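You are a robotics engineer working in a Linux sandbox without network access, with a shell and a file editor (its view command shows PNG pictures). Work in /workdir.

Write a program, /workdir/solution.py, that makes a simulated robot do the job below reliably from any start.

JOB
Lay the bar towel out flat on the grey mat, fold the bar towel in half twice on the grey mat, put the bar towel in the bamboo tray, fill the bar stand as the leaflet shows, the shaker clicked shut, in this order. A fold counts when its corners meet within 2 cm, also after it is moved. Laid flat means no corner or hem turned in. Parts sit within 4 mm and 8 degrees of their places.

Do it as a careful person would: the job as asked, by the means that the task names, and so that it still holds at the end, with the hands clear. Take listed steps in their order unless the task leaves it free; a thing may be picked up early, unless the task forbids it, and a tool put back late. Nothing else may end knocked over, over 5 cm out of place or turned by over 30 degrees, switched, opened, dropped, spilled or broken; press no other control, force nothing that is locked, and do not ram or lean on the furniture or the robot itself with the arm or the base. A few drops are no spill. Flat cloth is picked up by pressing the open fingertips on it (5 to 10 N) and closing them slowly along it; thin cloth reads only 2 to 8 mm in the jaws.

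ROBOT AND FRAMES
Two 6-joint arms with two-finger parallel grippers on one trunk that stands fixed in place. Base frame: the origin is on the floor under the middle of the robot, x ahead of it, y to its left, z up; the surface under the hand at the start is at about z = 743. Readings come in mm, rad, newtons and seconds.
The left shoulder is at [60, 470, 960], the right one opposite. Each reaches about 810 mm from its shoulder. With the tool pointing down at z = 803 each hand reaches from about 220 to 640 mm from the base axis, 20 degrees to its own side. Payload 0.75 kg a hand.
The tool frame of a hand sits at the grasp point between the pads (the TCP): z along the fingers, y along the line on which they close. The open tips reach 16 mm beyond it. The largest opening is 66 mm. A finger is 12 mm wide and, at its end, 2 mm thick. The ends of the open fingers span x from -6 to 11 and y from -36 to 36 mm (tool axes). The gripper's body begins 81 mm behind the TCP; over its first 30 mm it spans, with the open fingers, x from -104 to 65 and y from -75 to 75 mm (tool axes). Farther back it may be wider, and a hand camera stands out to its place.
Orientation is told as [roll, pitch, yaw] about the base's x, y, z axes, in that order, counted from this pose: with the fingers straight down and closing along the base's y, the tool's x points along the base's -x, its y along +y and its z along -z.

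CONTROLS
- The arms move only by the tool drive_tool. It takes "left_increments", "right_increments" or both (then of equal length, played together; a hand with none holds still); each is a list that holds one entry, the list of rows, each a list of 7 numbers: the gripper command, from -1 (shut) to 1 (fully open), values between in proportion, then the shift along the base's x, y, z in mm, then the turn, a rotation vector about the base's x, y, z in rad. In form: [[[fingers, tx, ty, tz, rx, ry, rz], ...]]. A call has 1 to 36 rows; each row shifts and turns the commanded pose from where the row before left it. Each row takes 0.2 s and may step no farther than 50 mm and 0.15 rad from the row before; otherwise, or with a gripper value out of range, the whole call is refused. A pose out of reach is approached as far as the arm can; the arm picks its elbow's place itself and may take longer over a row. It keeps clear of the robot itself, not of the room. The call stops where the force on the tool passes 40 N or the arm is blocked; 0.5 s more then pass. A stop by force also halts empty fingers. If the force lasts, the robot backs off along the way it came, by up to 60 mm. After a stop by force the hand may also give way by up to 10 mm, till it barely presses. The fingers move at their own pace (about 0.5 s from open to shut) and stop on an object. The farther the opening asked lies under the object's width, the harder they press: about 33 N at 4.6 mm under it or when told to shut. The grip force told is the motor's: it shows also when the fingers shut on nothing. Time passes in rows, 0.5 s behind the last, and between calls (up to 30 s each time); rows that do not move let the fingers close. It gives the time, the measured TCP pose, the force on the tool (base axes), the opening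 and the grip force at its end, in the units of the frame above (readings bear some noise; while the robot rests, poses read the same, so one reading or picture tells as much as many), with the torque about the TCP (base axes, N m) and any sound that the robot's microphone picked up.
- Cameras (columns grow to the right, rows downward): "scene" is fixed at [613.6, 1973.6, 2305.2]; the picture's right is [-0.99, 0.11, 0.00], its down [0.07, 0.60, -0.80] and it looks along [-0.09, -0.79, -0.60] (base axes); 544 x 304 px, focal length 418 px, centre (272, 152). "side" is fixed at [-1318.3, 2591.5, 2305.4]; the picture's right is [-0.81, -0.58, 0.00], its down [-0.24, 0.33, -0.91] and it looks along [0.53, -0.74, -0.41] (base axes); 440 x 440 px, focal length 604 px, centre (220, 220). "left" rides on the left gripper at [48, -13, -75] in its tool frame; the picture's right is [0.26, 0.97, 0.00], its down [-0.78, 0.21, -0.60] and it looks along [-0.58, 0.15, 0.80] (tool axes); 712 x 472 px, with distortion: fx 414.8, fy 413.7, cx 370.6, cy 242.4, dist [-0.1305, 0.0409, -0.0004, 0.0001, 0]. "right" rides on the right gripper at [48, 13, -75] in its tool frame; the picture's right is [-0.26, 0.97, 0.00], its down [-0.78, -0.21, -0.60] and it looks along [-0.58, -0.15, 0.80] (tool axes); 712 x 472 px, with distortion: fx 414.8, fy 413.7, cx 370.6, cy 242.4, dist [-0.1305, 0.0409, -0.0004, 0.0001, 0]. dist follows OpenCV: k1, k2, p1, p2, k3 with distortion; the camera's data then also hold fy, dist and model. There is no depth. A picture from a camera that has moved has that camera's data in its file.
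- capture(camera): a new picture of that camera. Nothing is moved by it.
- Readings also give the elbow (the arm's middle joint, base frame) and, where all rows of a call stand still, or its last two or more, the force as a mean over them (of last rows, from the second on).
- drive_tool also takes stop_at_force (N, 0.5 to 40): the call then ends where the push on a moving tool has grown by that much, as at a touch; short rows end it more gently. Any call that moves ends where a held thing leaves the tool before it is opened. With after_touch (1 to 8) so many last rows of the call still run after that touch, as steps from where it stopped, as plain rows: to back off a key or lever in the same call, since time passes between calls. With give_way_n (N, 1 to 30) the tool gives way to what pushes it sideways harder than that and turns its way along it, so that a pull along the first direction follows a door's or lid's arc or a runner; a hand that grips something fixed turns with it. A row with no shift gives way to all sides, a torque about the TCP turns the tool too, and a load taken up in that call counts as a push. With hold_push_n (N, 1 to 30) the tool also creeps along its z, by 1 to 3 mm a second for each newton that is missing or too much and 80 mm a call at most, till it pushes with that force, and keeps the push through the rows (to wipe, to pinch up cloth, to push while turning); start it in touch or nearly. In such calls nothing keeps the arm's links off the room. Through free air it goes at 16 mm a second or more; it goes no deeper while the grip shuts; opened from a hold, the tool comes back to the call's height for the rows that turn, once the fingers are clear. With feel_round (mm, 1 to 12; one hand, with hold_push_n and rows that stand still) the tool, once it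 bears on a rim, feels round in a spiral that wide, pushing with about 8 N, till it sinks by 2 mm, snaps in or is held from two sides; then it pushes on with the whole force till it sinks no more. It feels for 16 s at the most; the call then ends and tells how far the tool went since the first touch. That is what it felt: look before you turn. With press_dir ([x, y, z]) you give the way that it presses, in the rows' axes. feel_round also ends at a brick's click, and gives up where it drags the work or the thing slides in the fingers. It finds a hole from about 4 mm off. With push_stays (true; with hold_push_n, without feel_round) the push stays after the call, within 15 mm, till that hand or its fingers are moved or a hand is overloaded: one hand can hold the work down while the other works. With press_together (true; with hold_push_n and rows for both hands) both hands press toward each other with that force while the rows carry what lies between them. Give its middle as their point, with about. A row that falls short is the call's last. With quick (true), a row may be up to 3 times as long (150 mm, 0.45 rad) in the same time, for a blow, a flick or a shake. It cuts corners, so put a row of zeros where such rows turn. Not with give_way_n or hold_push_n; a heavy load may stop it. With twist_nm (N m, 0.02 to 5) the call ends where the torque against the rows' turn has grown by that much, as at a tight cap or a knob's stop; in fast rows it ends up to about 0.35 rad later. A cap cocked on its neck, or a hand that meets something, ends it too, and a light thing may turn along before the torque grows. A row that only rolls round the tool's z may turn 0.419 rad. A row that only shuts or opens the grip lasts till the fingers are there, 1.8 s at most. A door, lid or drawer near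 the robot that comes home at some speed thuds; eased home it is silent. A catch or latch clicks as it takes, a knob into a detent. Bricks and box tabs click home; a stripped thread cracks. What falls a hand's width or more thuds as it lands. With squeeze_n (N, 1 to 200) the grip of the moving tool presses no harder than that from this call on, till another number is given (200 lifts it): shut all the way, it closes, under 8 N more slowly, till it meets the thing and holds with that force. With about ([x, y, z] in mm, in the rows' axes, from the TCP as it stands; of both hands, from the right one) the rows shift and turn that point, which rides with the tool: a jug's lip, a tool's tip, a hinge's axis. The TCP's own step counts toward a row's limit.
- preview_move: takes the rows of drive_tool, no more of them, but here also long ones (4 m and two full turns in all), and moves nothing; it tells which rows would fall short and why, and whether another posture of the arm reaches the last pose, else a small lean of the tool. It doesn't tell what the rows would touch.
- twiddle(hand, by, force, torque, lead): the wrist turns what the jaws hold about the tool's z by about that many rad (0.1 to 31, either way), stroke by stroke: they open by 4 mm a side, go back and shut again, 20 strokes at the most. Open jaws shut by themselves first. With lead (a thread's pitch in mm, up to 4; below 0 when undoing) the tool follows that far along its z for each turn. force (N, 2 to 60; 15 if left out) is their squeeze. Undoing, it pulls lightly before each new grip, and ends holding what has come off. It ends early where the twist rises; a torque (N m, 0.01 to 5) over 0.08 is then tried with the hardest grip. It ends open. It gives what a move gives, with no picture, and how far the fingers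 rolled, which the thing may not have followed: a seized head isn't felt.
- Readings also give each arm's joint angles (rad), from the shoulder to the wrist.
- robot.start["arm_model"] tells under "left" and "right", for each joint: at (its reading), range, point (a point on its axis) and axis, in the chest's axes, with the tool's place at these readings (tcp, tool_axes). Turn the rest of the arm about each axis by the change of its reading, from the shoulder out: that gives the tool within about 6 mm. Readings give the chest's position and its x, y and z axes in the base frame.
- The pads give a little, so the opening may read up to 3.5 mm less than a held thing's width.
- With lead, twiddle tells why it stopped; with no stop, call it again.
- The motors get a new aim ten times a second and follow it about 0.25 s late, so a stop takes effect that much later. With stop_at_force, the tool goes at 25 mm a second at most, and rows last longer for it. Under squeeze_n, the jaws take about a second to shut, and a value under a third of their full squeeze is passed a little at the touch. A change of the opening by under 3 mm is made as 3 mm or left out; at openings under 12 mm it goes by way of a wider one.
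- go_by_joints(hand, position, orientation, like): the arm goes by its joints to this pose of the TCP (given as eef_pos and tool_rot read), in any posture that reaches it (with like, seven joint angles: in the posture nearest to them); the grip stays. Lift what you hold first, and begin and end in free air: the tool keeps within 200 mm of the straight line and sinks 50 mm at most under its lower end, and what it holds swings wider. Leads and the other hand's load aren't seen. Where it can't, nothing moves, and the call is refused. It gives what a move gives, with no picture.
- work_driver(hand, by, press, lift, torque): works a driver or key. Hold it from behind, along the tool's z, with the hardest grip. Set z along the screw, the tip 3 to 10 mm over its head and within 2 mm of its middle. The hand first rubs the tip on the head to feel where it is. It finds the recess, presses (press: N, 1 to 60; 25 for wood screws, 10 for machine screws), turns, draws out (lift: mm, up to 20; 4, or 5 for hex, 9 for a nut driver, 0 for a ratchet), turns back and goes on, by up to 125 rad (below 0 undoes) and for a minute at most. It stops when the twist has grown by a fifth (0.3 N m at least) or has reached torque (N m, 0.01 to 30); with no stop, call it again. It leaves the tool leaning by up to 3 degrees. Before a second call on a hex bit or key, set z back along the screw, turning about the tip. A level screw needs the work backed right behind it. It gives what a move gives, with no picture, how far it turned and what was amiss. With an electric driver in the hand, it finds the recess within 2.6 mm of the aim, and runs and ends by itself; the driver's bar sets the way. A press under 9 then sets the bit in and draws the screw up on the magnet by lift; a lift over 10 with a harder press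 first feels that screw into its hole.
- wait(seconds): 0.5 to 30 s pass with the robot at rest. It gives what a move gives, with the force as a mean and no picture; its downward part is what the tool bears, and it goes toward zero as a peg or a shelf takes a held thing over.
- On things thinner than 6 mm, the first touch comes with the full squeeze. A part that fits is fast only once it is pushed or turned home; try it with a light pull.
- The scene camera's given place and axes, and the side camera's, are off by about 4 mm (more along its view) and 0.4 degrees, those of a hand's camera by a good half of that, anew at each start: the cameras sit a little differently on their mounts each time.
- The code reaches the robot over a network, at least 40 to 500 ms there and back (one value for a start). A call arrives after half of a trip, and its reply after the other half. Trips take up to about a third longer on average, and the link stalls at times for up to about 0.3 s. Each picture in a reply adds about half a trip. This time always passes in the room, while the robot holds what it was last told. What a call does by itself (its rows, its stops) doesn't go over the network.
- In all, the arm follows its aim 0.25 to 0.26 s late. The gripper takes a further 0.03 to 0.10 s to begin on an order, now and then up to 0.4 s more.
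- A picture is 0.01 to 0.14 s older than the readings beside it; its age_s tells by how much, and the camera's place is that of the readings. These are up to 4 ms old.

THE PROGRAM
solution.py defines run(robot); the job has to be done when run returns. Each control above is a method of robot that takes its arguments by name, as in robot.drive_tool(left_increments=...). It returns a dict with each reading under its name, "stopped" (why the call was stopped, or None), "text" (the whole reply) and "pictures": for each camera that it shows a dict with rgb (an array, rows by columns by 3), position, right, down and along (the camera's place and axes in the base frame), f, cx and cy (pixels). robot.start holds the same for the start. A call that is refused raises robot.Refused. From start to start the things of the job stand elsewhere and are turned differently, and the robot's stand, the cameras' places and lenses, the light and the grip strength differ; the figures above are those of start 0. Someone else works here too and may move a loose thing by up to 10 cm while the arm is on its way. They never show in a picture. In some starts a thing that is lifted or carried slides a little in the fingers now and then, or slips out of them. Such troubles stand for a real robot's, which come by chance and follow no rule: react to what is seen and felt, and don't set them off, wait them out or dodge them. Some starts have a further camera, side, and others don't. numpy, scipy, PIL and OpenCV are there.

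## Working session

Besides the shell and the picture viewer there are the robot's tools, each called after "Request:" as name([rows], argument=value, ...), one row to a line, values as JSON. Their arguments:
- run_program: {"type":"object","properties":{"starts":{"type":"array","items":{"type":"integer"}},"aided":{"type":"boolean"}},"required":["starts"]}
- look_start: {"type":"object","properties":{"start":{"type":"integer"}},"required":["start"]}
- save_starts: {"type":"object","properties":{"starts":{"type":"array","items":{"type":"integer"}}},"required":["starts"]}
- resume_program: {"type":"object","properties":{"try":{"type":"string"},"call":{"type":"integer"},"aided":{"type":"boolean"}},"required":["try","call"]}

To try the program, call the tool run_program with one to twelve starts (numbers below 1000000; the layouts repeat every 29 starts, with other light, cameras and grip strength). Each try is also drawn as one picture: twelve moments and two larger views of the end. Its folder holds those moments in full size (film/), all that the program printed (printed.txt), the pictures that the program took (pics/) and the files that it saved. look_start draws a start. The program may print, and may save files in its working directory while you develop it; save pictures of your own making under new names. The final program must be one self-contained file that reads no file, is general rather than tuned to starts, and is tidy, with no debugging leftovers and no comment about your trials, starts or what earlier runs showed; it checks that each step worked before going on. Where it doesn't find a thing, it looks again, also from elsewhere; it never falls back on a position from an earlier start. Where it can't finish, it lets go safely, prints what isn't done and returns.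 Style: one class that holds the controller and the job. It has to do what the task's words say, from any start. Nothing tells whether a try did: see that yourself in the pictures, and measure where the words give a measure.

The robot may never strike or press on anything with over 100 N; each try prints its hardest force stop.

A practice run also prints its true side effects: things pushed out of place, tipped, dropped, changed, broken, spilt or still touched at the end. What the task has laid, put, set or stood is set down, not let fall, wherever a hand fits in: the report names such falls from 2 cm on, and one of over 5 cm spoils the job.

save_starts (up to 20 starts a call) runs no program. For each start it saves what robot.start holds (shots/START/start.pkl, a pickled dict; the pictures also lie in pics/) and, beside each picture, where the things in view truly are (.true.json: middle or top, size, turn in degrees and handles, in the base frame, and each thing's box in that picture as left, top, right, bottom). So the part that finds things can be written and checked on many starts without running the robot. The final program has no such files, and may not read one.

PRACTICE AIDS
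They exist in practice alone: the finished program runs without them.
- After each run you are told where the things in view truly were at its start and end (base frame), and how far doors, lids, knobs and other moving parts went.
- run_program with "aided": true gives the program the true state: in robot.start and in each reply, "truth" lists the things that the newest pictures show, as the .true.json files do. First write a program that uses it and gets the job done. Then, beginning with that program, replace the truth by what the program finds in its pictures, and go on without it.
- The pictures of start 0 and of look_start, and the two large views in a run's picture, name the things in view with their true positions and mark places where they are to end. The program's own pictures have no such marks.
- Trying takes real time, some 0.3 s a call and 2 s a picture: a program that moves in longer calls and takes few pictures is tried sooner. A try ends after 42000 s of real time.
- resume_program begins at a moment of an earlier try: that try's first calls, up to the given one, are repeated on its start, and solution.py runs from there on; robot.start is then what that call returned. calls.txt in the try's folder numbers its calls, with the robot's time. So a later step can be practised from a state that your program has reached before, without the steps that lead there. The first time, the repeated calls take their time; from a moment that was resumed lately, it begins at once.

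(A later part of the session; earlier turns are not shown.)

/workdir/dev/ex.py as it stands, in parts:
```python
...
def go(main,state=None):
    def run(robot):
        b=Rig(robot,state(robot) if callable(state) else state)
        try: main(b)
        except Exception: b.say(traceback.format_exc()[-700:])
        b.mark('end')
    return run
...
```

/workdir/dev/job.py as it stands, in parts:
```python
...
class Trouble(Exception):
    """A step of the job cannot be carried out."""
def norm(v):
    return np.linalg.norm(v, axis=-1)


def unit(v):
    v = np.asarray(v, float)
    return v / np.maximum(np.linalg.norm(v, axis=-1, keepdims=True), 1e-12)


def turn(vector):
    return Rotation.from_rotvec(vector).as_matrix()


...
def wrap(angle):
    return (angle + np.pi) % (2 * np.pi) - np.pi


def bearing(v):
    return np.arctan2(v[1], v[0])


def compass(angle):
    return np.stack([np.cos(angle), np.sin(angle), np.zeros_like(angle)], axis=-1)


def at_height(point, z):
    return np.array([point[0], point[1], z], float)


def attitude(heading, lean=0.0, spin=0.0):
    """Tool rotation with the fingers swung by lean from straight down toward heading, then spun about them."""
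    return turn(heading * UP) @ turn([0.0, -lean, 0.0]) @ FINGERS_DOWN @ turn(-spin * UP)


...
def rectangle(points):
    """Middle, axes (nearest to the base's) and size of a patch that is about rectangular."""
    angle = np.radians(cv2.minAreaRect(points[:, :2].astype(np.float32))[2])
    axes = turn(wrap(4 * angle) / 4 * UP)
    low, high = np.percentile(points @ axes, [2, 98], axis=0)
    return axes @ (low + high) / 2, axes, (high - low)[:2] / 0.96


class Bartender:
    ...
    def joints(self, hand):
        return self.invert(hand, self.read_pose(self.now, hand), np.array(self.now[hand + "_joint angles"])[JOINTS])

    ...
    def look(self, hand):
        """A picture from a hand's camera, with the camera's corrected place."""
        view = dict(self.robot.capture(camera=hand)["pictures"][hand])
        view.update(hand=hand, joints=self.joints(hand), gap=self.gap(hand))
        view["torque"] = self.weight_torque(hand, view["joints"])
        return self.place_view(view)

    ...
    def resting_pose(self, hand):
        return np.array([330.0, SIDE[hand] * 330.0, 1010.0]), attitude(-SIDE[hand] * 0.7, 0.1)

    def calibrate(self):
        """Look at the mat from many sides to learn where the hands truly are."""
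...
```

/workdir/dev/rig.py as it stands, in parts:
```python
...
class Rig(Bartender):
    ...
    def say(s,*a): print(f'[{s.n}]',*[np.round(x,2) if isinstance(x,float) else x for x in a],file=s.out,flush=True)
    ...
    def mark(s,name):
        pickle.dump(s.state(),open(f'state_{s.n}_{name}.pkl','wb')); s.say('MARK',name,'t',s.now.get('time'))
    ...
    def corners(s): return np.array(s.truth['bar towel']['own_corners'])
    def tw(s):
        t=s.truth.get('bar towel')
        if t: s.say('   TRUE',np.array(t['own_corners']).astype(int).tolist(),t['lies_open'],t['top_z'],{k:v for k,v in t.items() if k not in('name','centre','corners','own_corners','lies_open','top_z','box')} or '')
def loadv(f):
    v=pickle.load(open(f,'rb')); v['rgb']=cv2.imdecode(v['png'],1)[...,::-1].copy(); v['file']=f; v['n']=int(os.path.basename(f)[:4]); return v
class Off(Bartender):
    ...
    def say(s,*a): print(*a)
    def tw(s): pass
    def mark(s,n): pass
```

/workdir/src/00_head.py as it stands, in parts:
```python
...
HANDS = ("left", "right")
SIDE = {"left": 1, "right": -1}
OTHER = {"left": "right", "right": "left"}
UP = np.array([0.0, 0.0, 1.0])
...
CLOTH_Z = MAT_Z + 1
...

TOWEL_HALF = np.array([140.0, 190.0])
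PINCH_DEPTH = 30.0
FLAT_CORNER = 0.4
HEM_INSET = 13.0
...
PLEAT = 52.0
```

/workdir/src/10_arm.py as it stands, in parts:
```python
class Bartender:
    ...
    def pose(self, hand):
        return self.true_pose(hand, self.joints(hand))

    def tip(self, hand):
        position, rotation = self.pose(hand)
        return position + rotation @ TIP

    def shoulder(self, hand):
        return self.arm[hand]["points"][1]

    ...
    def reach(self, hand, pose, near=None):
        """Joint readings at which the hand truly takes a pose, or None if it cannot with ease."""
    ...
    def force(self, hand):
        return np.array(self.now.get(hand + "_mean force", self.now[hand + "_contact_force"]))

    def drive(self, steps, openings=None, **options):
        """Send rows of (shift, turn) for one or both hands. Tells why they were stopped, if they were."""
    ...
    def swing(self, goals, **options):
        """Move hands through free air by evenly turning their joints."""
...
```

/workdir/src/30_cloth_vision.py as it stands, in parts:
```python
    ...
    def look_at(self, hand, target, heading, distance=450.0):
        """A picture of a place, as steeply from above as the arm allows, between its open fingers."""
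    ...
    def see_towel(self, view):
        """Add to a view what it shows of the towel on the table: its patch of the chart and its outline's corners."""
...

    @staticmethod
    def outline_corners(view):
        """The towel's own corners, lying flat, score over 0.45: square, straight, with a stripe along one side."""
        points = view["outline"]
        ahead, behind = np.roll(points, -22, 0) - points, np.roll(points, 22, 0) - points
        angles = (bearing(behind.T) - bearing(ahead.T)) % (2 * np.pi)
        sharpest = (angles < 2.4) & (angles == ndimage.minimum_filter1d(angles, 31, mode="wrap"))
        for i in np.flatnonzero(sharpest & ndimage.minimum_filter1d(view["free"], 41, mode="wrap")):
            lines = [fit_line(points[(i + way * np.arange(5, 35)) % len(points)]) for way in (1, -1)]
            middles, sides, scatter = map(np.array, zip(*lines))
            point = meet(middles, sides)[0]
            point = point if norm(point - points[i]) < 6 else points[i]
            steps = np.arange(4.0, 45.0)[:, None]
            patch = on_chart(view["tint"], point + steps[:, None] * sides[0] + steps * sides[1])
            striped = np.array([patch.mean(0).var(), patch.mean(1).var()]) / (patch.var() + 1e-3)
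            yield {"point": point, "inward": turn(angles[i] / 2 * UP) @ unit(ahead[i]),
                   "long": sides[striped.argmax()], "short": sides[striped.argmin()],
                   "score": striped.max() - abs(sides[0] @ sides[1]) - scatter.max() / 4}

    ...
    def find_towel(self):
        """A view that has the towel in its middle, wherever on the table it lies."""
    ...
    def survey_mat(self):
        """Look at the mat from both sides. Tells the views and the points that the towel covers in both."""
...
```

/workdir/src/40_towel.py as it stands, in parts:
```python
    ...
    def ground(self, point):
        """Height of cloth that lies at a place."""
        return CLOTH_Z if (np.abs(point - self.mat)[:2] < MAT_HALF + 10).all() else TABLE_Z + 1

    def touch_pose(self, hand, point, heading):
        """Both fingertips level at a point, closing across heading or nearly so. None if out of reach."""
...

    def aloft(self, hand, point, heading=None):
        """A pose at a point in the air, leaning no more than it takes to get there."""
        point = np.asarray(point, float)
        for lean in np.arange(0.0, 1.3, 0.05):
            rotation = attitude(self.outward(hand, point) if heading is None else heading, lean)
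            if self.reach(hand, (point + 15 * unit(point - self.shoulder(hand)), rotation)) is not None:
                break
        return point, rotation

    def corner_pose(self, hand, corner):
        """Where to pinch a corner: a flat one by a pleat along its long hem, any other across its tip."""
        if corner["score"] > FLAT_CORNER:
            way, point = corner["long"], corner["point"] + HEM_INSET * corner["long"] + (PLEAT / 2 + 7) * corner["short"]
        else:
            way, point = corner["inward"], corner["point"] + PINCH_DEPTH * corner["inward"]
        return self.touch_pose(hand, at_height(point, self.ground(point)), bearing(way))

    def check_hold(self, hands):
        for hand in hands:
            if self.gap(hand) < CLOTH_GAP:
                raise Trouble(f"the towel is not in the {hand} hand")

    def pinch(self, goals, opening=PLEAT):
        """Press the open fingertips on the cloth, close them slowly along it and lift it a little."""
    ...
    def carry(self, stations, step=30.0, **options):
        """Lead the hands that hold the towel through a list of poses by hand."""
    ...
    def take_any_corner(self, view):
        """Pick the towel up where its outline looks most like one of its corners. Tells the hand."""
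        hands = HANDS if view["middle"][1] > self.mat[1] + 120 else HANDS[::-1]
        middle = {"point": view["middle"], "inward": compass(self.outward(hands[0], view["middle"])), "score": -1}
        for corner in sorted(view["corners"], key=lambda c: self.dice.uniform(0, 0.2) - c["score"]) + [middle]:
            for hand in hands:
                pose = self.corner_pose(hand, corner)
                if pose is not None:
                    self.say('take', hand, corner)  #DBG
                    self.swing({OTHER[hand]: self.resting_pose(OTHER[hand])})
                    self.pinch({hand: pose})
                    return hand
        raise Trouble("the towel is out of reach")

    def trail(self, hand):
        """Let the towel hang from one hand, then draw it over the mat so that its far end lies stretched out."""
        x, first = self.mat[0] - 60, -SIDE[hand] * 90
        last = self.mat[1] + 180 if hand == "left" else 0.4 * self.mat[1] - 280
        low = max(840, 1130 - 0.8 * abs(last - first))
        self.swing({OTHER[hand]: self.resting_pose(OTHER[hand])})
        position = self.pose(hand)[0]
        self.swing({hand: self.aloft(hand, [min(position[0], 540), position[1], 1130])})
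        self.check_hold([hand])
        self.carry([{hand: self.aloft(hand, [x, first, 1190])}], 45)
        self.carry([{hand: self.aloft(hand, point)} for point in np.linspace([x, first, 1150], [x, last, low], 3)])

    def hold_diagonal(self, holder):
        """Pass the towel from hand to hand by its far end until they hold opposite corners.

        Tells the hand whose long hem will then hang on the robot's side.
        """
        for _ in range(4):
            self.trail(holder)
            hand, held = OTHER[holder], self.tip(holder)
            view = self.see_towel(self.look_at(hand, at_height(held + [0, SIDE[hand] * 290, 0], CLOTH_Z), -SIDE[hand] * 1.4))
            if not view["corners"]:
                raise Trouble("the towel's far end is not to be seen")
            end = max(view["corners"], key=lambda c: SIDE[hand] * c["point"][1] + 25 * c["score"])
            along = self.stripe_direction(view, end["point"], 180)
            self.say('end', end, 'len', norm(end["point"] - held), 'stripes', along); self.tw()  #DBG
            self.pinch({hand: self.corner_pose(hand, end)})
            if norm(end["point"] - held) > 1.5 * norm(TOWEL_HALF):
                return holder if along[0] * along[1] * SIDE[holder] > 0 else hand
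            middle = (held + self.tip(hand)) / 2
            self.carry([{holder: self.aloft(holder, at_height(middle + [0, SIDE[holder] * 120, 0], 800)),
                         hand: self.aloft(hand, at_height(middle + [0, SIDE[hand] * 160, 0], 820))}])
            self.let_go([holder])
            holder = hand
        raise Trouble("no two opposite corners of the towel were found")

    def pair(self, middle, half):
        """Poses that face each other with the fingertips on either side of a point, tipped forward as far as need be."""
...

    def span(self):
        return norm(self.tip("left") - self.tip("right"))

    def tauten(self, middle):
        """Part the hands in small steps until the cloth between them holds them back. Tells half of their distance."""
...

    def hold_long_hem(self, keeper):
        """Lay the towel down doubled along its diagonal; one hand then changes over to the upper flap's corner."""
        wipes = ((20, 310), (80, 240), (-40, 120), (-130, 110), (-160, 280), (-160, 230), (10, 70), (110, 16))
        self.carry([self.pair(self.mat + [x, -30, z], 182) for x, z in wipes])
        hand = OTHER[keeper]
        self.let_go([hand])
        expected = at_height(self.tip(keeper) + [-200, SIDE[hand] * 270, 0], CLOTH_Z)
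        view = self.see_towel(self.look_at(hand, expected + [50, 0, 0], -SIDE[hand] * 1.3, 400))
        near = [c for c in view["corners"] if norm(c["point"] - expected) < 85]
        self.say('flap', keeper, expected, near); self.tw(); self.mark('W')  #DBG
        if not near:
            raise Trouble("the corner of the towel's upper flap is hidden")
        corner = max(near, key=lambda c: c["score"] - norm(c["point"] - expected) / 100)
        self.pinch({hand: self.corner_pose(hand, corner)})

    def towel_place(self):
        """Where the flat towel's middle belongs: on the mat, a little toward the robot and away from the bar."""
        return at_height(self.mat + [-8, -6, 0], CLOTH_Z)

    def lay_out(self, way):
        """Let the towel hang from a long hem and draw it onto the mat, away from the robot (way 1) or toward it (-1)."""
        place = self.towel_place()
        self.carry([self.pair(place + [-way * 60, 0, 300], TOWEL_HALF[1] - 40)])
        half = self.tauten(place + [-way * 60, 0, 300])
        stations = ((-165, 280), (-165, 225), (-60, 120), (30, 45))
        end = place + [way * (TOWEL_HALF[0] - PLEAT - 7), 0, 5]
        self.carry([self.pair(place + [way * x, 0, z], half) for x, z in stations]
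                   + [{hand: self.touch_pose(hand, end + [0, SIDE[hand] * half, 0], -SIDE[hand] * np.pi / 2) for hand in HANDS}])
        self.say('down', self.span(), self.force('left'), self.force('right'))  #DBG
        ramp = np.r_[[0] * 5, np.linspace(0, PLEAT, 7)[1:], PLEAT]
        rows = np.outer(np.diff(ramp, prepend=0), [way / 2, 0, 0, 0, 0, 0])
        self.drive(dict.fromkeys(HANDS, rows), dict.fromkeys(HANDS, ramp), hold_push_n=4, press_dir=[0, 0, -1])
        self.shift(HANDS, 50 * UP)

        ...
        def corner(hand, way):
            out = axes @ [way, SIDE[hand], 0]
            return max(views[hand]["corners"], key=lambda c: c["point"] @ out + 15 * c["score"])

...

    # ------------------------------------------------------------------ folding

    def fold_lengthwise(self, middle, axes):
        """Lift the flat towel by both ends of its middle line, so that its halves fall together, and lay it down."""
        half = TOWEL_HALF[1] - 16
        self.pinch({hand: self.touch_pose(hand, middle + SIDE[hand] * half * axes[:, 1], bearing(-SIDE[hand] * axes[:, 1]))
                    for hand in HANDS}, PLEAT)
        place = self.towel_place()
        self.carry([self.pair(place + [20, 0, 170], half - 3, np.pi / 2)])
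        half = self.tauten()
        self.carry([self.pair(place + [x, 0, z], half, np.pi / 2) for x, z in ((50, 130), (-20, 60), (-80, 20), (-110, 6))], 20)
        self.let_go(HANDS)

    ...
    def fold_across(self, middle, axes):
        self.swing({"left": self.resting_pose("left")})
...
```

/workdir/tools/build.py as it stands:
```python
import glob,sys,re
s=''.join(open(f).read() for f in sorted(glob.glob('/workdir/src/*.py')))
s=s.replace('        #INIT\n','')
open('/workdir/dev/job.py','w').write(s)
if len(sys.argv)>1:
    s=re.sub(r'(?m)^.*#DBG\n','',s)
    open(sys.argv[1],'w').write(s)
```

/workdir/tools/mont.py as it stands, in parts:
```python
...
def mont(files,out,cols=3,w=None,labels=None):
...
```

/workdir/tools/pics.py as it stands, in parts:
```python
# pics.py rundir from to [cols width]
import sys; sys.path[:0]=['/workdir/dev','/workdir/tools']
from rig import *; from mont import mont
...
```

```bash
cd /workdir && cat > tools/ed.py <<'E'
class F:
    def __init__(s,p): s.p='/workdir/src/'+p; s.s=open(s.p).read()
    def rep(s,a,b,new):
        i=s.s.index(a); j=s.s.index(b,i+1) if b else len(s.s); s.s=s.s[:i]+new+s.s[j:]; return s.save()
    def sub(s,a,new):
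        assert a in s.s,a
        s.s=s.s.replace(a,new); return s.save()
    def save(s): open(s.p,'w').write(s.s); return s
E
python3 - <<'E'
import sys; sys.path.insert(0,'tools')
from ed import F
F('00_head.py').sub('[140.0, 190.0]','[135.0, 186.0]')
F('10_arm.py').sub('        #INIT','        self.grip = {}\n        #INIT')
f=F('30_cloth_vision.py')
f.rep('            striped = np.array','    @staticmethod\n    def stripe_direction','''            profiles = np.array([patch.mean(0), patch.mean(1)])
            long = profiles.var(1).argmax()
            stripe = steps[ndimage.uniform_filter1d(profiles[long], 9).argmin(), 0]
            flaws = abs(sides[0] @ sides[1]) + scatter.max() / 4 + min(abs(stripe - 15.5) / 12, 1) ** 2 / 2
            yield {"point": point, "inward": turn(angles[i] / 2 * UP) @ unit(ahead[i]), "long": sides[long],
                   "short": sides[1 - long], "score": profiles[long].var() / (patch.var() + 1e-3) - flaws}

''')
f=F('40_towel.py')
f.rep('    def aloft','    def check_hold','''    def aloft(self, hand, point, heading):
        """A pose at a point in the air, leaning outward no more than it takes to get there."""
        point = np.asarray(point, float)
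        outward = self.outward(hand, point)
        for lean in np.arange(0.0, 1.3, 0.05):
            rotation = attitude(outward, lean, heading - outward)
            if self.reach(hand, (point + 15 * unit(point - self.shoulder(hand)), rotation)) is not None:
                break
        return point, rotation

    def corner_grip(self, hand, corner, stub=7):
        """How to pinch a corner: a flat one by a pleat along its long hem, any other across its tip.

        Tells the pose, the length of hem that the grip uses up, and where the towel's middle lies from the hand.
        """
        if corner["score"] > FLAT_CORNER:
            way, inset = corner["long"], HEM_INSET
            point = corner["point"] + inset * way + (PLEAT / 2 + stub) * corner["short"]
        else:
            way, inset = corner["inward"], 1.4 * PINCH_DEPTH
            point = corner["point"] + PINCH_DEPTH * way
        return {"pose": self.touch_pose(hand, at_height(point, self.ground(point)), bearing(way)), "inset": inset,
                "aside": wrap(bearing(corner["inward"]) - bearing(way))}

    def take_corners(self, corners, stub=7):
        self.say('corners', corners)  #DBG
        self.grip.update({hand: self.corner_grip(hand, corner, stub) for hand, corner in corners.items()})
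        self.pinch({hand: self.grip[hand]["pose"] for hand in corners})

''')
f.rep('                pose = self.corner_pose(hand, corner)','                    return hand','''                if self.corner_grip(hand, corner)["pose"] is not None:
                    self.swing({OTHER[hand]: self.resting_pose(OTHER[hand])})
                    self.take_corners({hand: corner})
''')
f.rep('        position = self.pose(hand)[0]\n        self.swing({hand: self.aloft','    def hold_diagonal','''        position = self.pose(hand)[0]
        heading = SIDE[hand] * np.pi / 2 - 1.2 * self.grip[hand]["aside"]
        self.swing({hand: self.aloft(hand, [min(position[0], 540), position[1], 1130], heading)})
        self.check_hold([hand])
        self.carry([{hand: self.aloft(hand, [x, first, 1190], heading)}], 45)
        self.carry([{hand: self.aloft(hand, point, heading)} for point in np.linspace([x, first, 1150], [x, last, low], 3)])

''')
f.sub('self.pinch({hand: self.corner_pose(hand, end)})','self.take_corners({hand: end})')
f.sub("self.say('end', end, 'len'","self.say('end len'")
f.rep('        expected = at_height(self.tip(keeper)','    def towel_place','''        held = at_height(self.tip(keeper), CLOTH_Z)
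        view = self.see_towel(self.look_at(hand, held + [-140, SIDE[hand] * 280, 0], -SIDE[hand] * 1.3, 400))

        def merit(corner):
            hem = held - corner["point"]
            return corner["score"] + unit(hem) @ corner["long"] - abs(norm(hem) - 2 * TOWEL_HALF[1] + 15) / 100

        self.say('flap', keeper, [merit(c) for c in view["corners"]]); self.tw(); self.mark('W')  #DBG
        if max(map(merit, view["corners"]), default=0) < 0.6:
            raise Trouble("the corner of the towel's upper flap is hidden")
        self.take_corners({hand: max(view["corners"], key=merit)})

''')
f.rep('    def span','    def hold_long_hem','''    def span(self):
        return norm(self.tip("left") - self.tip("right"))

''')
f.rep('    def lay_out','    # ------------------------------------------------------------------ folding','''    def lay_out(self, way, stub=7, how='back'):
        """Let the towel hang from a long hem and draw it onto the mat, away from the robot (way 1) or toward it (-1)."""
        left, right = (self.grip[hand]["inset"] for hand in HANDS)
        place, half = self.towel_place() + [0, (right - left) / 2, 0], TOWEL_HALF[1] - (left + right) / 2
        self.carry([self.pair(place + [-way * 60, 0, 300], half - 15)])
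        stations = ((-160, 280), (-160, 225), (-60, 120), (30, 50))
        end = place + [way * (TOWEL_HALF[0] - PLEAT - stub), 0, 0]

        def level(offset, tilt=0.0):
            poses = {}
            for hand in HANDS:
                point = end + offset + [0, SIDE[hand] * half, 0]
                position, rotation = self.touch_pose(hand, point, -SIDE[hand] * np.pi / 2)
                poses[hand] = point + turn([0, -way * tilt, 0]) @ (position - point), turn([0, -way * tilt, 0]) @ rotation
            return poses

        last = [level([way * 10, 0, 12 + stub]), level([-way * stub, 0, 3])]
        if how == 'tilt':
            last = [level([0, 0, 20 + stub], 0.9), level([0, 0, 8], 0.9), level([-way * 5, 0, 3])]
        self.carry([self.pair(place + [way * x, 0, z], half) for x, z in stations] + last)
        self.say('down', how, stub, self.span(), self.force('left'), self.force('right'))  #DBG
        for h in HANDS: self.look(h)  #DBG
        ramp = np.r_[[0] * 5, np.linspace(0, PLEAT, 7)[1:], [PLEAT] * 6]
        rows = np.outer(np.diff(ramp, prepend=0), [-way / 2 if how == 'back' else 0, 0, 0, 0, 0, 0])
        rows[-5:, 0] = way * (13 if how == 'back' else 8) + way * stub / 5
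        self.drive(dict.fromkeys(HANDS, rows), dict.fromkeys(HANDS, ramp), hold_push_n=5, press_dir=[0, 0, -1])
        self.rise(HANDS)

    def rise(self, hands):
        """Lift open hands off the cloth."""
        self.drive({hand: np.tile(np.r_[-4 * compass(self.outward(hand, self.tip(hand))) * 0 + 20 * UP, 0, 0, 0], (2, 1)) for hand in hands})

    def hem_corners(self, views, axes, way):
        return {hand: max(views[hand]["corners"], key=lambda c: c["point"] @ axes @ [way, SIDE[hand], 0] + 15 * c["score"])
                for hand in HANDS}

    def lay_again(self, views, axes, stub, how):
        """Take the better long hem by two pleats that open without a trace, and lay the towel anew."""
        both = views["left"]["corners"] + views["right"]["corners"]
        hems = {way: {hand: max(both, key=lambda c: c["point"] @ axes @ [way, SIDE[hand], 0] + 30 * c["score"]) for hand in HANDS} for way in (1, -1)}
        way = max(hems, key=lambda way: sum(corner["score"] for corner in hems[way].values()))
        self.take_corners(hems[way], stub)
        self.lay_out(way, stub, how)

''')
f.sub('''        half = self.tauten()
''','')
E
python3 tools/build.py
cat > solution.py <<'E'
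import sys; sys.path.insert(0,'/workdir/dev')
from ex import *
V={0:('back',7,'back'),2:('tilt',20,'back'),4:('back',20,'tilt'),7:('tilt',20,'mid'),9:('back',35,'mid'),15:('tilt',7,'tilt')}
def main(b):
    b.calibrate(); v=V[b.start_no]
    b.swing({h:b.resting_pose(h) for h in HANDS}); b.mark('cal')
    b.hold_long_hem(b.hold_diagonal(b.take_any_corner(b.find_towel())))
    b.lay_out(-1,7,v[0])
    def sv(n):
        views,pts=b.survey_mat(); m,a,s=rectangle(pts); b.say('RECT',m-b.mat,bearing(a[:,0]),s,len(pts)); b.mark(n); return views,m,a
    views,m,a=sv('laid')
    b.lay_again(views,a,*v[1:]); views,m,a=sv('flat')
    if b.truth['bar towel']['lies_open']>0.9:
        b.fold_lengthwise(m,a); views,m,a=sv('f1')
        b.fold_across(m,a); views,m,a=sv('f2')
run=go(main)
E
```

```text
(no output)
```

Request:
run_program(starts=[0,2,4,7,9,15], aided=true)

```text
start 0: the program ran to its end; ended at 155 s after 75 calls; force stops 0; side effects: bar towel is still touched; picture: runs/020_start0/film.png
truly, at the start (base frame, mm): bar towel middle [674.0, -397.0, 763.0], its own corners [[721.0, -451.0, 752.0], [776.0, -385.0, 743.0], [745.0, -347.0, 758.0], [612.0, -490.0, 741.0]], 19% lying open; grey mat top [456.0, -30.0, 743.0], turned -90.0 degrees; towel tray top [392.0, -413.0, 746.0], turned -86.0 degrees; bamboo bar stand middle [597.0, 416.0, 755.0], turned 65.0 degrees; gold shaker tin middle [389.0, 514.0, 790.0], turned -4.0 degrees; gold jigger middle [357.0, 265.0, 777.0], turned -46.0 degrees; small bitters bottle middle [382.0, 429.0, 785.0], turned 95.0 degrees; wooden muddler middle [327.0, 443.0, 802.0], turned -121.0 degrees; gold strainer dome middle [447.0, 260.0, 764.0], turned -162.0 degrees; gold shaker cap middle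 [418.0, 361.0, 751.0], turned 12.0 degrees
truly, at the end (base frame, mm): bar towel middle [407.0, -151.0, 766.0], its own corners [[438.0, -3.0, 750.0], [382.0, 12.0, 744.0], [302.0, -150.0, 748.0], [399.0, -264.0, 811.0]], 40% lying open; grey mat top [456.0, -30.0, 743.0], turned -90.0 degrees; towel tray top [392.0, -413.0, 746.0], turned -86.0 degrees; bamboo bar stand middle [597.0, 416.0, 755.0], turned 65.0 degrees; gold shaker tin middle [389.0, 514.0, 790.0], turned -4.0 degrees; gold jigger middle [357.0, 265.0, 777.0], turned -46.0 degrees; small bitters bottle middle [382.0, 429.0, 785.0], turned 95.0 degrees; wooden muddler middle [327.0, 443.0, 802.0], turned -121.0 degrees; gold strainer dome middle [447.0, 260.0, 764.0], turned -162.0 degrees; gold shaker cap middle [418.0, 361.0, 751.0], turned 12.0 degrees; bamboo tray middle [392.0, -413.0, 751.0], turned -86.0 degrees

start 2: the program ran to its end; ended at 170 s after 88 calls; force stops 0; side effects: bar towel is still touched; picture: runs/020_start2/film.png
truly, at the start (base frame, mm): bar towel middle [650.0, -303.0, 761.0], its own corners [[672.0, -366.0, 741.0], [760.0, -320.0, 753.0], [725.0, -247.0, 741.0], [558.0, -358.0, 741.0]], 18% lying open; grey mat top [456.0, 20.0, 743.0], turned -90.0 degrees; towel tray top [409.0, -406.0, 746.0], turned -90.0 degrees; bamboo bar stand middle [585.0, 359.0, 755.0], turned -103.0 degrees; gold shaker tin middle [473.0, 456.0, 790.0], turned 80.0 degrees; gold jigger middle [283.0, 460.0, 777.0], turned -109.0 degrees; small bitters bottle middle [424.0, 367.0, 785.0], turned -136.0 degrees; wooden muddler middle [399.0, 477.0, 802.0], turned -111.0 degrees; gold strainer dome middle [332.0, 303.0, 764.0], turned 111.0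 degrees; gold shaker cap middle [343.0, 389.0, 751.0], turned 114.0 degrees; bamboo tray middle [409.0, -406.0, 751.0], turned -90.0 degrees
truly, at the end (base frame, mm): bar towel middle [511.0, 1.0, 974.0], its own corners [[501.0, 186.0, 1029.0], [513.0, 155.0, 824.0], [492.0, -157.0, 908.0], [478.0, -147.0, 1051.0]], 14% lying open; grey mat top [456.0, 20.0, 743.0], turned -90.0 degrees; towel tray top [409.0, -406.0, 746.0], turned -90.0 degrees; bamboo bar stand middle [585.0, 359.0, 755.0], turned -103.0 degrees; gold shaker tin middle [473.0, 456.0, 790.0], turned 80.0 degrees; gold jigger middle [283.0, 460.0, 777.0], turned -109.0 degrees; small bitters bottle middle [424.0, 367.0, 785.0], turned -136.0 degrees; wooden muddler middle [399.0, 477.0, 802.0], turned -111.0 degrees; gold strainer dome middle [332.0, 303.0, 764.0], turned 111.0 degrees; gold shaker cap middle [343.0, 389.0, 751.0], turned 114.0 degrees; leaflet middle [823.0, 221.0, 873.0], turned -87.0 degrees; bamboo tray middle [409.0, -406.0, 751.0], turned -90.0 degrees

start 4: the program ran to its end; ended at 212 s after 115 calls; force stops 0; side effects: bar towel is still touched; picture: runs/020_start4/film.png
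truly, at the start (base frame, mm): bar towel middle [574.0, -377.0, 762.0], its own corners [[602.0, -438.0, 741.0], [679.0, -386.0, 752.0], [619.0, -339.0, 783.0], [503.0, -465.0, 741.0]], 20% lying open; grey mat top [406.0, 20.0, 743.0], turned -90.0 degrees; towel tray top [351.0, -410.0, 746.0], turned -87.0 degrees; bamboo bar stand middle [532.0, 439.0, 755.0], turned -79.0 degrees; gold shaker tin middle [321.0, 516.0, 790.0], turned 97.0 degrees; gold jigger middle [304.0, 293.0, 777.0], turned -1.0 degrees; small bitters bottle middle [261.0, 349.0, 785.0], turned -117.0 degrees; wooden muddler middle [323.0, 364.0, 802.0], turned -93.0 degrees; gold strainer dome middle [423.0, 384.0, 764.0], turned 87.0 degrees; gold shaker cap middle [534.0, 273.0, 751.0], turned 31.0 degrees; bamboo tray middle [351.0, -410.0, 751.0], turned -87.0 degrees
truly, at the end (base frame, mm): bar towel middle [417.0, 17.0, 751.0], its own corners [[314.0, 208.0, 744.0], [542.0, 188.0, 756.0], [535.0, -170.0, 744.0], [303.0, -166.0, 744.0]], 81% lying open; grey mat top [406.0, 20.0, 743.0], turned -90.0 degrees; towel tray top [351.0, -410.0, 746.0], turned -87.0 degrees; bamboo bar stand middle [532.0, 439.0, 755.0], turned -79.0 degrees; gold shaker tin middle [321.0, 516.0, 790.0], turned 97.0 degrees; gold jigger middle [304.0, 293.0, 777.0], turned -1.0 degrees; small bitters bottle middle [261.0, 349.0, 785.0], turned -117.0 degrees; wooden muddler middle [323.0, 364.0, 802.0], turned -93.0 degrees; gold strainer dome middle [423.0, 384.0, 764.0], turned 87.0 degrees; gold shaker cap middle [534.0, 273.0, 751.0], turned 31.0 degrees; bamboo tray middle [351.0, -410.0, 751.0], turned -87.0 degrees; leaflet middle [745.0, 244.0, 873.0], turned -83.0 degrees

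start 7: the program ran to its end; ended at 195 s after 110 calls; force stops 0; side effects: none; picture: runs/020_start7/film.png
truly, at the start (base frame, mm): bar towel middle [628.0, -363.0, 759.0], its own corners [[649.0, -423.0, 741.0], [735.0, -376.0, 762.0], [731.0, -336.0, 753.0], [536.0, -448.0, 741.0]], 22% lying open; grey mat top [406.0, -30.0, 743.0], turned -90.0 degrees; towel tray top [331.0, -431.0, 746.0], turned -87.0 degrees; bamboo bar stand middle [560.0, 375.0, 755.0], turned -62.0 degrees; gold shaker tin middle [309.0, 459.0, 790.0], turned 8.0 degrees; gold jigger middle [305.0, 235.0, 777.0], turned 109.0 degrees; small bitters bottle middle [520.0, 221.0, 785.0], turned 57.0 degrees; wooden muddler middle [285.0, 357.0, 802.0], turned -82.0 degrees; gold strainer dome middle [362.0, 344.0, 764.0], turned -34.0 degrees; gold shaker cap middle [275.0, 307.0, 751.0], turned -90.0 degrees; bamboo tray middle [331.0, -431.0, 751.0], turned -87.0 degrees
truly, at the end (base frame, mm): bar towel middle [396.0, -40.0, 756.0], its own corners [[279.0, 58.0, 744.0], [484.0, 105.0, 744.0], [351.0, -109.0, 745.0], [491.0, -170.0, 769.0]], 35% lying open; grey mat top [406.0, -30.0, 743.0], turned -90.0 degrees; towel tray top [331.0, -431.0, 746.0], turned -87.0 degrees; bamboo bar stand middle [560.0, 375.0, 755.0], turned -62.0 degrees; gold shaker tin middle [309.0, 459.0, 790.0], turned 8.0 degrees; gold jigger middle [305.0, 235.0, 777.0], turned 109.0 degrees; small bitters bottle middle [520.0, 221.0, 785.0], turned 57.0 degrees; wooden muddler middle [285.0, 357.0, 802.0], turned -82.0 degrees; gold strainer dome middle [362.0, 344.0, 764.0], turned -34.0 degrees; gold shaker cap middle [275.0, 307.0, 751.0], turned -90.0 degrees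; bamboo tray middle [331.0, -431.0, 751.0], turned -87.0 degrees

start 9: the program ran to its end; ended at 203 s after 103 calls; force stops 2, the hardest at 49 N; side effects: bar towel is still touched; picture: runs/020_start9/film.png
truly, at the start (base frame, mm): bar towel middle [655.0, -443.0, 762.0], its own corners [[687.0, -516.0, 741.0], [755.0, -463.0, 749.0], [722.0, -380.0, 741.0], [576.0, -517.0, 741.0]], 20% lying open; grey mat top [456.0, -30.0, 743.0], turned -90.0 degrees; towel tray top [390.0, -433.0, 746.0], turned -93.0 degrees; bamboo bar stand middle [623.0, 327.0, 755.0], turned -71.0 degrees; gold shaker tin middle [477.0, 483.0, 790.0], turned 171.0 degrees; gold jigger middle [407.0, 300.0, 777.0], turned -139.0 degrees; small bitters bottle middle [298.0, 330.0, 785.0], turned -141.0 degrees; wooden muddler middle [306.0, 410.0, 802.0], turned -61.0 degrees; gold strainer dome middle [427.0, 388.0, 764.0], turned 90.0 degrees; gold shaker cap middle [484.0, 257.0, 751.0], turned 93.0 degrees; bamboo tray middle [390.0, -433.0, 751.0], turned -93.0 degrees
truly, at the end (base frame, mm): bar towel middle [268.0, -50.0, 916.0], its own corners [[278.0, 109.0, 835.0], [296.0, 50.0, 994.0], [293.0, -189.0, 862.0], [213.0, -127.0, 752.0]], 16% lying open; grey mat top [456.0, -30.0, 743.0], turned -90.0 degrees; towel tray top [390.0, -433.0, 746.0], turned -93.0 degrees; bamboo bar stand middle [623.0, 327.0, 755.0], turned -71.0 degrees; gold shaker tin middle [477.0, 483.0, 790.0], turned 171.0 degrees; gold jigger middle [407.0, 300.0, 777.0], turned -139.0 degrees; small bitters bottle middle [298.0, 330.0, 785.0], turned -141.0 degrees; wooden muddler middle [306.0, 410.0, 802.0], turned -61.0 degrees; gold strainer dome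 middle [427.0, 388.0, 764.0], turned 90.0 degrees; gold shaker cap middle [484.0, 257.0, 751.0], turned 93.0 degrees; bamboo tray middle [390.0, -433.0, 751.0], turned -93.0 degrees

start 15: the program ran to its end; ended at 141 s after 87 calls; force stops 0; side effects: bar towel is still touched; picture: runs/020_start15/film.png
truly, at the start (base frame, mm): bar towel middle [577.0, -488.0, 761.0], its own corners [[611.0, -560.0, 741.0], [681.0, -503.0, 741.0], [658.0, -450.0, 742.0], [511.0, -578.0, 741.0]], 20% lying open; grey mat top [406.0, -80.0, 743.0], turned -90.0 degrees; towel tray top [356.0, -472.0, 746.0], turned -91.0 degrees; bamboo bar stand middle [551.0, 321.0, 755.0], turned -87.0 degrees; gold shaker tin middle [409.0, 382.0, 790.0], turned -158.0 degrees; gold jigger middle [336.0, 318.0, 777.0], turned 172.0 degrees; small bitters bottle middle [276.0, 428.0, 785.0], turned -103.0 degrees; wooden muddler middle [407.0, 236.0, 802.0], turned -87.0 degrees; gold strainer dome middle [340.0, 218.0, 764.0], turned 91.0 degrees; bamboo tray middle [356.0, -472.0, 751.0], turned -91.0 degrees
truly, at the end (base frame, mm): bar towel middle [463.0, -87.0, 943.0], its own corners [[459.0, 84.0, 1041.0], [519.0, 85.0, 831.0], [413.0, -257.0, 820.0], [450.0, -252.0, 1022.0]], 18% lying open; grey mat top [406.0, -80.0, 743.0], turned -90.0 degrees; towel tray top [356.0, -472.0, 746.0], turned -91.0 degrees; bamboo bar stand middle [551.0, 321.0, 755.0], turned -87.0 degrees; gold shaker tin middle [409.0, 382.0, 790.0], turned -158.0 degrees; gold jigger middle [336.0, 318.0, 777.0], turned 172.0 degrees; small bitters bottle middle [276.0, 428.0, 785.0], turned -103.0 degrees; wooden muddler middle [407.0, 236.0, 802.0], turned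 -87.0 degrees; gold strainer dome middle [340.0, 218.0, 764.0], turned 91.0 degrees; bamboo tray middle [356.0, -472.0, 751.0], turned -91.0 degrees; leaflet middle [766.0, 184.0, 873.0], turned -90.0 degrees
```

```bash
cd /workdir; python3 tools/tw.py '020_start*' 65 200 8 240; for d in runs/020_start*; do echo $d; grep -h -E "RECT|Trouble:|Error|down|pinch|flap" $d/out.txt | sed 's/np.float64//g' | cut -c1-130; grep -B1 RECT $d/out.txt | grep TRUE; done
```

```text
21 0.14104223251342773
runs/020_start0
[64] pinch {'right': 3.2}
[75] pinch {'left': 3.2}
TypeError: Bartender.aloft() missing 1 required positional argument: 'heading'
runs/020_start15
[64] pinch {'right': 3.2}
[75] pinch {'left': 2.4}
[81] flap right [(-3.135802703375762), (0.5611384664265535), (1.2497403337786526), (-0.7570817272889966)]
[86] pinch {'left': 2.4}
job.Trouble: the left hand cannot reach [333.  90. 781.]
runs/020_start2
[64] pinch {'right': 2.7}
[76] pinch {'left': 8.7}
[82] flap right [(-3.925322350849161), (-2.522791246808844), (1.1799984877828416)]
[87] pinch {'left': 2.7}
job.Trouble: the right hand cannot reach [ 388. -158.  781.]
runs/020_start4
[64] pinch {'right': 2.8}
[75] pinch {'left': 2.5}
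[81] flap right [(-0.9462106357870288), (-3.2464383367056646), (0.3844444277451394), (1.3938940188225994)]
[86] pinch {'left': 2.8}
[88] down back 7 339.81 [-2.8  2.6  2.3] [-3.  -3.5  6.9]
[95] RECT [-11.2  -9.3   1. ] -0.07 [253.1 366.1] 85136
[100] pinch {'left': 2.2, 'right': 2.8}
[102] down tilt 20 343.56 [-4.2  2.6  0.5] [-4.6 -4.2  0.6]
[109] RECT [-0.3 -4.   1. ] -0.04 [256.3 365.9] 92942
[115] pinch {'left': 2.5, 'right': 2.5}
TypeError: Bartender.pair() takes 3 positional arguments but 4 were given
[95]    TRUE [[254, 193, 744], [524, 181, 762], [496, -186, 744], [290, -158, 746]] 0.83 764.0 
[109]    TRUE [[281, 205, 745], [551, 182, 758], [548, -162, 744], [283, -170, 744]] 0.91 765.0 
runs/020_start7
[64] pinch {'right': 2.6}
[75] pinch {'left': 2.6}
[81] flap right [(-1.9282197382910542), (-3.6693873597328244), (-3.2945423038056276), (1.0184914445230209)]
[86] pinch {'left': 2.6}
[88] down tilt 7 343.22 [ 1.7 -4.3  1.1] [ 3.1  4.3 -1.8]
[95] RECT [-14.9   7.9   1. ] 0.04 [231.7 317.9] 56380
[101] pinch {'left': 7.0, 'right': 1.9}
[103] down mid 20 278.42 [ 3.5 -3.5 -1.1] [1.8 0.9 0. ]
[110] RECT [-16.2   2.8   1. ] 0.06 [184.3 246.2] 30659
[95]    TRUE [[260, 144, 744], [518, 75, 754], [410, -105, 746], [265, -207, 750]] 0.58 784.0 
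[110]    TRUE [[279, 58, 744], [484, 105, 744], [351, -109, 745], [491, -170, 769]] 0.35 786.0 
runs/020_start9
[64] pinch {'right': 2.2}
[75] pinch {'left': 6.1}
[81] flap right [(-3.820832955219352), (1.0703056021380482)]
[86] pinch {'left': 2.6}
[88] down back 7 335.49 [-3.1 -0.5  2. ] [-3.1  1.8  1.1]
[95] RECT [-8.  -1.3  1. ] -0.08 [203.1 320.5] 47700
[100] pinch {'left': 2.2, 'right': 2.2}
job.Trouble: the hands were stopped while they carried the towel
[95]    TRUE [[361, 147, 744], [576, 71, 749], [467, -69, 744], [364, -199, 778]] 0.51 779.0 
```

View /workdir/view/a.jpg

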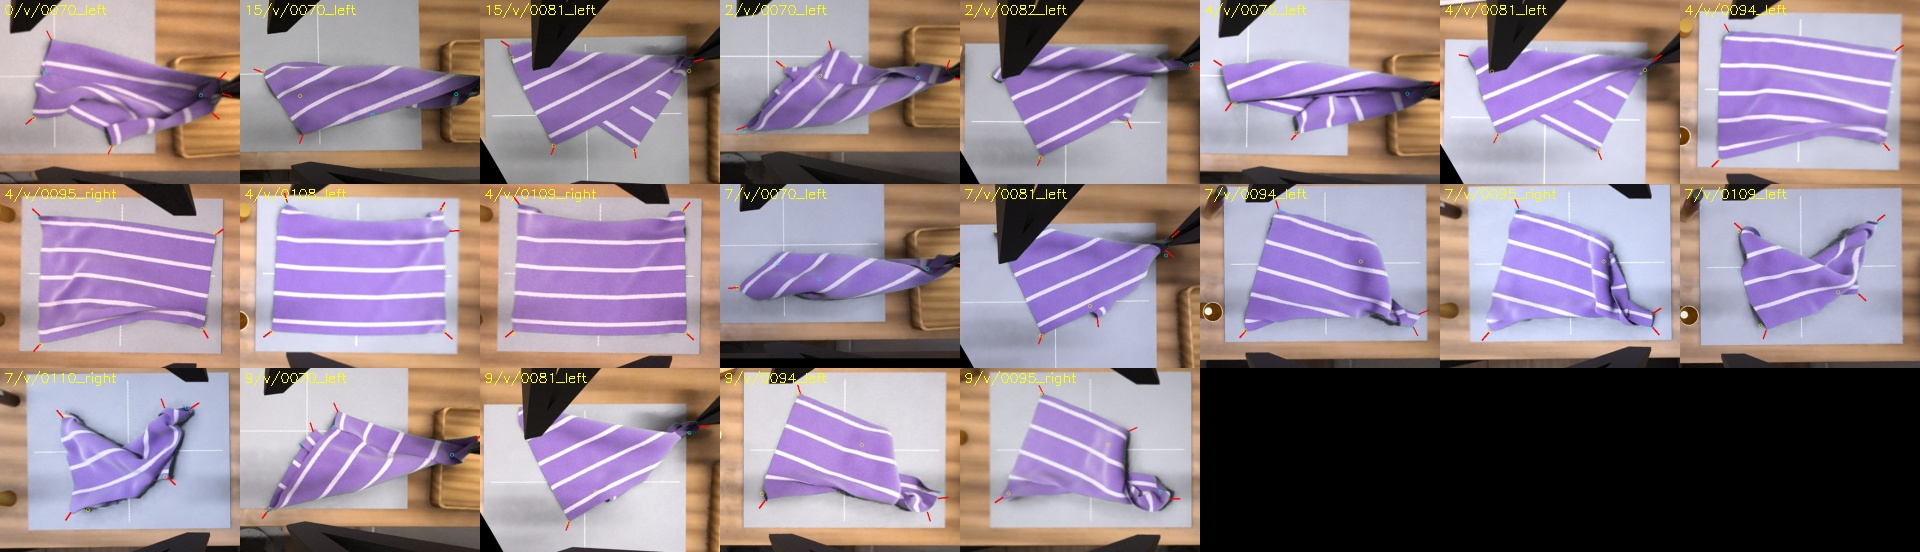

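```bash
cd /workdir && cat tools/pics.py tools/mont.py; cat > tools/pp.py <<'E'
# pp.py cols width run_startS:n[,n..] ...
import sys; sys.path[:0]=['/workdir/dev','/workdir/tools']
from rig import *; from mont import mont
ims=[];L=[]
for a in sys.argv[3:]:
    r,ns=a.split(':'); r=r.replace('_','_start')
    for n in ns.split(','):
        for f in glob.glob(f'/workdir/runs/{r}/v/{int(n):04d}*'):
            ims.append(loadv(f)['rgb'][::-1,::-1,::-1].copy()); L.append(f.split('start')[1][:-4])
mont(ims,'/workdir/view/a.jpg',int(sys.argv[1]),int(sys.argv[2]),L)
E
python3 tools/pp.py 4 480 020_4:89,90,94,95,103,104,108,109 020_7:89,90 020_9:89,90; grep -h stopped runs/020_start9/moves.txt | cut -c1-330
```

```text
# pics.py rundir from to [cols width]
import sys; sys.path[:0]=['/workdir/dev','/workdir/tools']
from rig import *; from mont import mont
fs=[f for d in sorted(glob.glob('/workdir/runs/'+sys.argv[1])) for f in sorted(glob.glob(d+'/v/*.pkl')) if int(sys.argv[2])<=int(os.path.basename(f)[:4])<=int(sys.argv[3])]
mont([loadv(f)['rgb'][::-1,::-1,::-1] for f in fs],'/workdir/view/a.jpg',int(sys.argv[4]) if len(sys.argv)>4 else 5,int(sys.argv[5]) if len(sys.argv)>5 else 360,[f.split('start')[1][:-4] for f in fs])
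import sys,cv2,numpy as np
def mont(files,out,cols=3,w=None,labels=None):
    ims=[cv2.imread(f) if isinstance(f,str) else f for f in files]
    W=w or max(i.shape[1] for i in ims)
    ims=[cv2.resize(i,(W,int(i.shape[0]*W/i.shape[1])),interpolation=cv2.INTER_AREA if W<i.shape[1] else cv2.INTER_CUBIC) for i in ims]
    H=max(i.shape[0] for i in ims)
    rows=(len(ims)+cols-1)//cols
    M=np.zeros((rows*H,cols*W,3),np.uint8)
    for k,i in enumerate(ims):
        i=i.copy()
        lab=labels[k] if labels else (files[k][-28:] if isinstance(files[k],str) else str(k))
        cv2.putText(i,lab,(4,14),0,0.45,(0,255,255),1)
        M[(k//cols)*H:(k//cols)*H+i.shape[0],(k%cols)*W:(k%cols+1)*W]=i
    cv2.imwrite(out,M)
if __name__=='__main__':
    mont(sys.argv[4:],sys.argv[1],int(sys.argv[2]),int(sys.argv[3]))
102 drive_tool {} t 201.1 real 7 ('l', 20, [297.3, 87.3, 1041.0], [-2.4, -2.2, -2.6], 2.2) ('r', 20, [300.4, -131.8, 1039.1], [-3.3, 3.0, -3.3], 2.2) stopped in row 5 (left hand): the force on the tool passed its limit at 49 N (the readings are from after the stop); the commanded pose is now the measured one 
103 drive_tool {} t 202.5 real 5 ('l', 18, [280.4, 88.5, 1036.6], [-3.3, -5.4, -3.3], 2.2) ('r', 18, [283.4, -133.6, 1036.7], [-4.5, 4.5, -3.0], 2.2) stopped in row 3 (left hand): the force on the tool passed its limit at 49 N (the readings are from after the stop); the commanded pose is now the measured one 
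```

View /workdir/view/a.jpg

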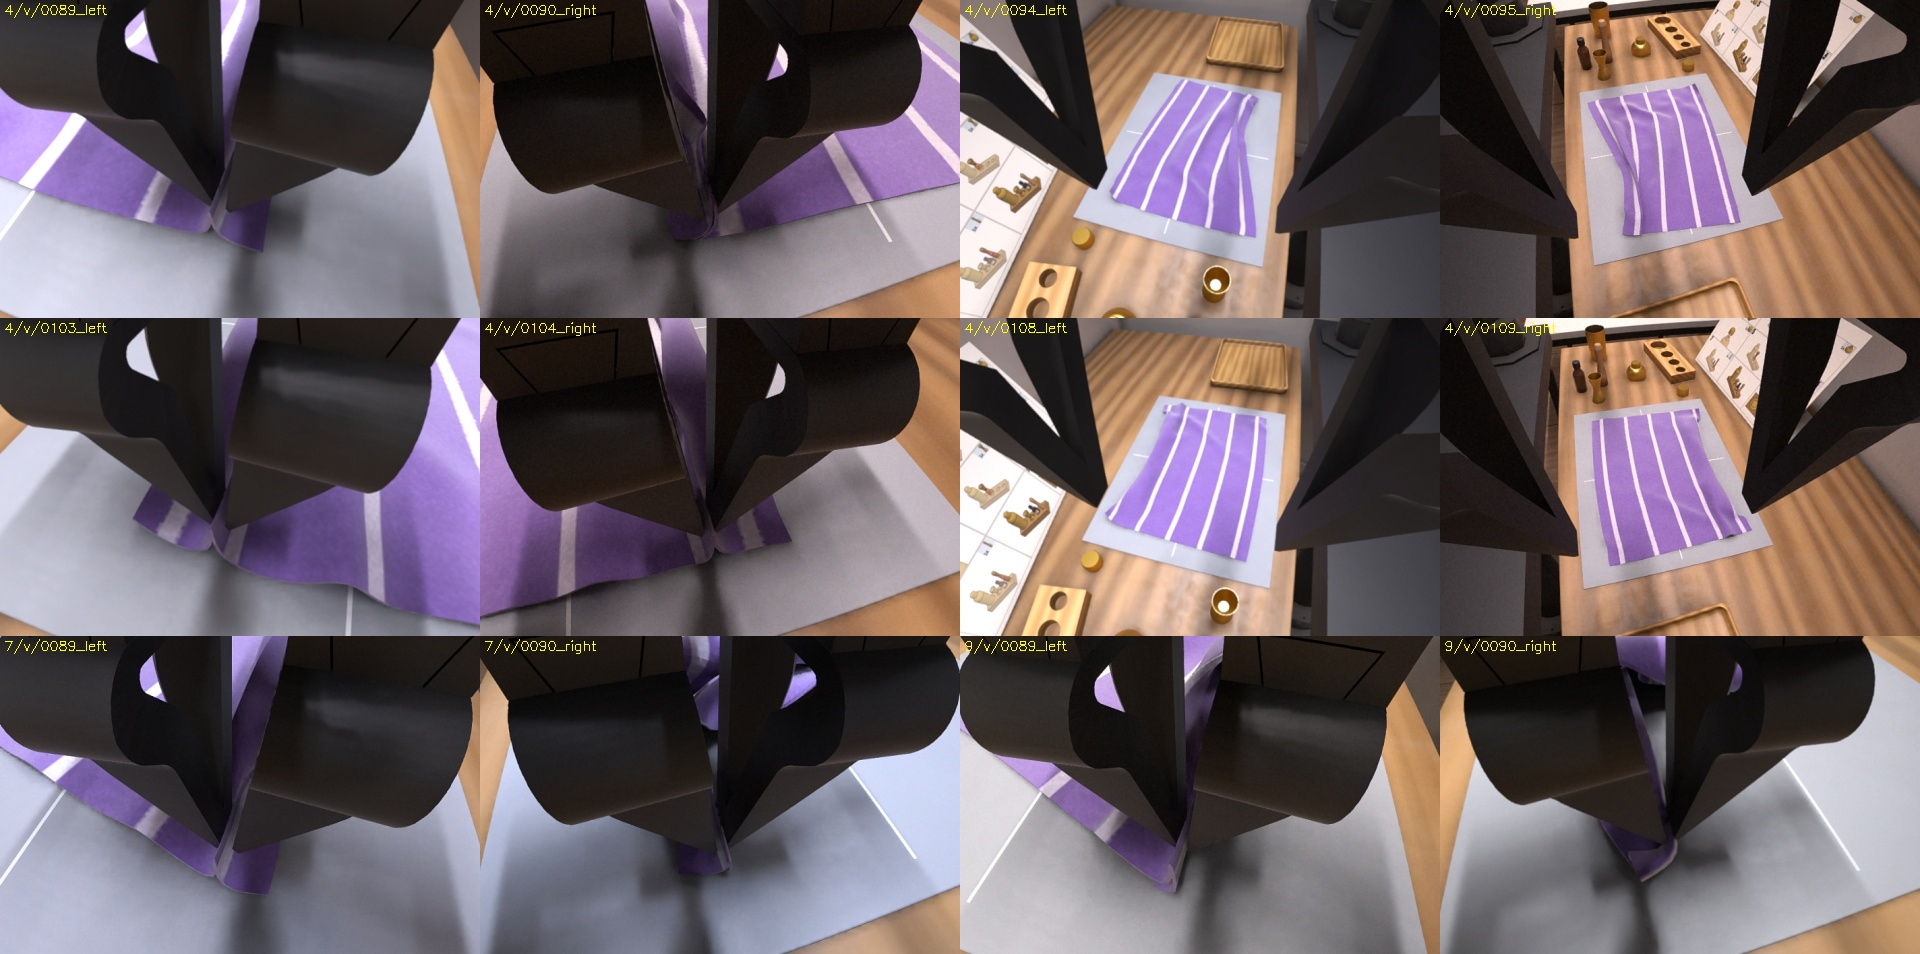

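```bash
cd /workdir && ls runs/020_start9/film | tail -4; cat > /tmp/t.py <<'E'
import sys; sys.path[:0]=['/workdir/dev','/workdir/tools']
from rig import *
np.set_printoptions(precision=2)
b=Off('/workdir/runs/020_start9')
for h in HANDS: print(b.pose(h),b.joints(h),b.grip[h]['pose'][0])
im=cv2.imread('/workdir/runs/020_start9/film.png'); print(im.shape); cv2.imwrite('/workdir/view/a.jpg',im[int(im.shape[0]*0.55):])
E
python3 /tmp/t.py
```

```text
08_128s.png
09_145s.png
10_179s.png
11_203s.png
(array([ 286.89,   80.78, 1037.48]), array([[ 0.04,  1.  , -0.07],
       [ 0.95, -0.06, -0.3 ],
       [-0.31, -0.06, -0.95]])) [ 0.94  0.16  1.47  0.24  1.35 -0.7 ] [527.83  80.7  761.51]
(array([ 291.44, -124.74, 1038.6 ]), array([[ 0.04, -1.  , -0.07],
       [-0.95, -0.06,  0.31],
       [-0.31,  0.06, -0.95]])) [ 0.85  0.06  1.61  0.28  1.36 -0.85] [492.99 -83.34 759.7 ]
(1000, 1280, 3)
```

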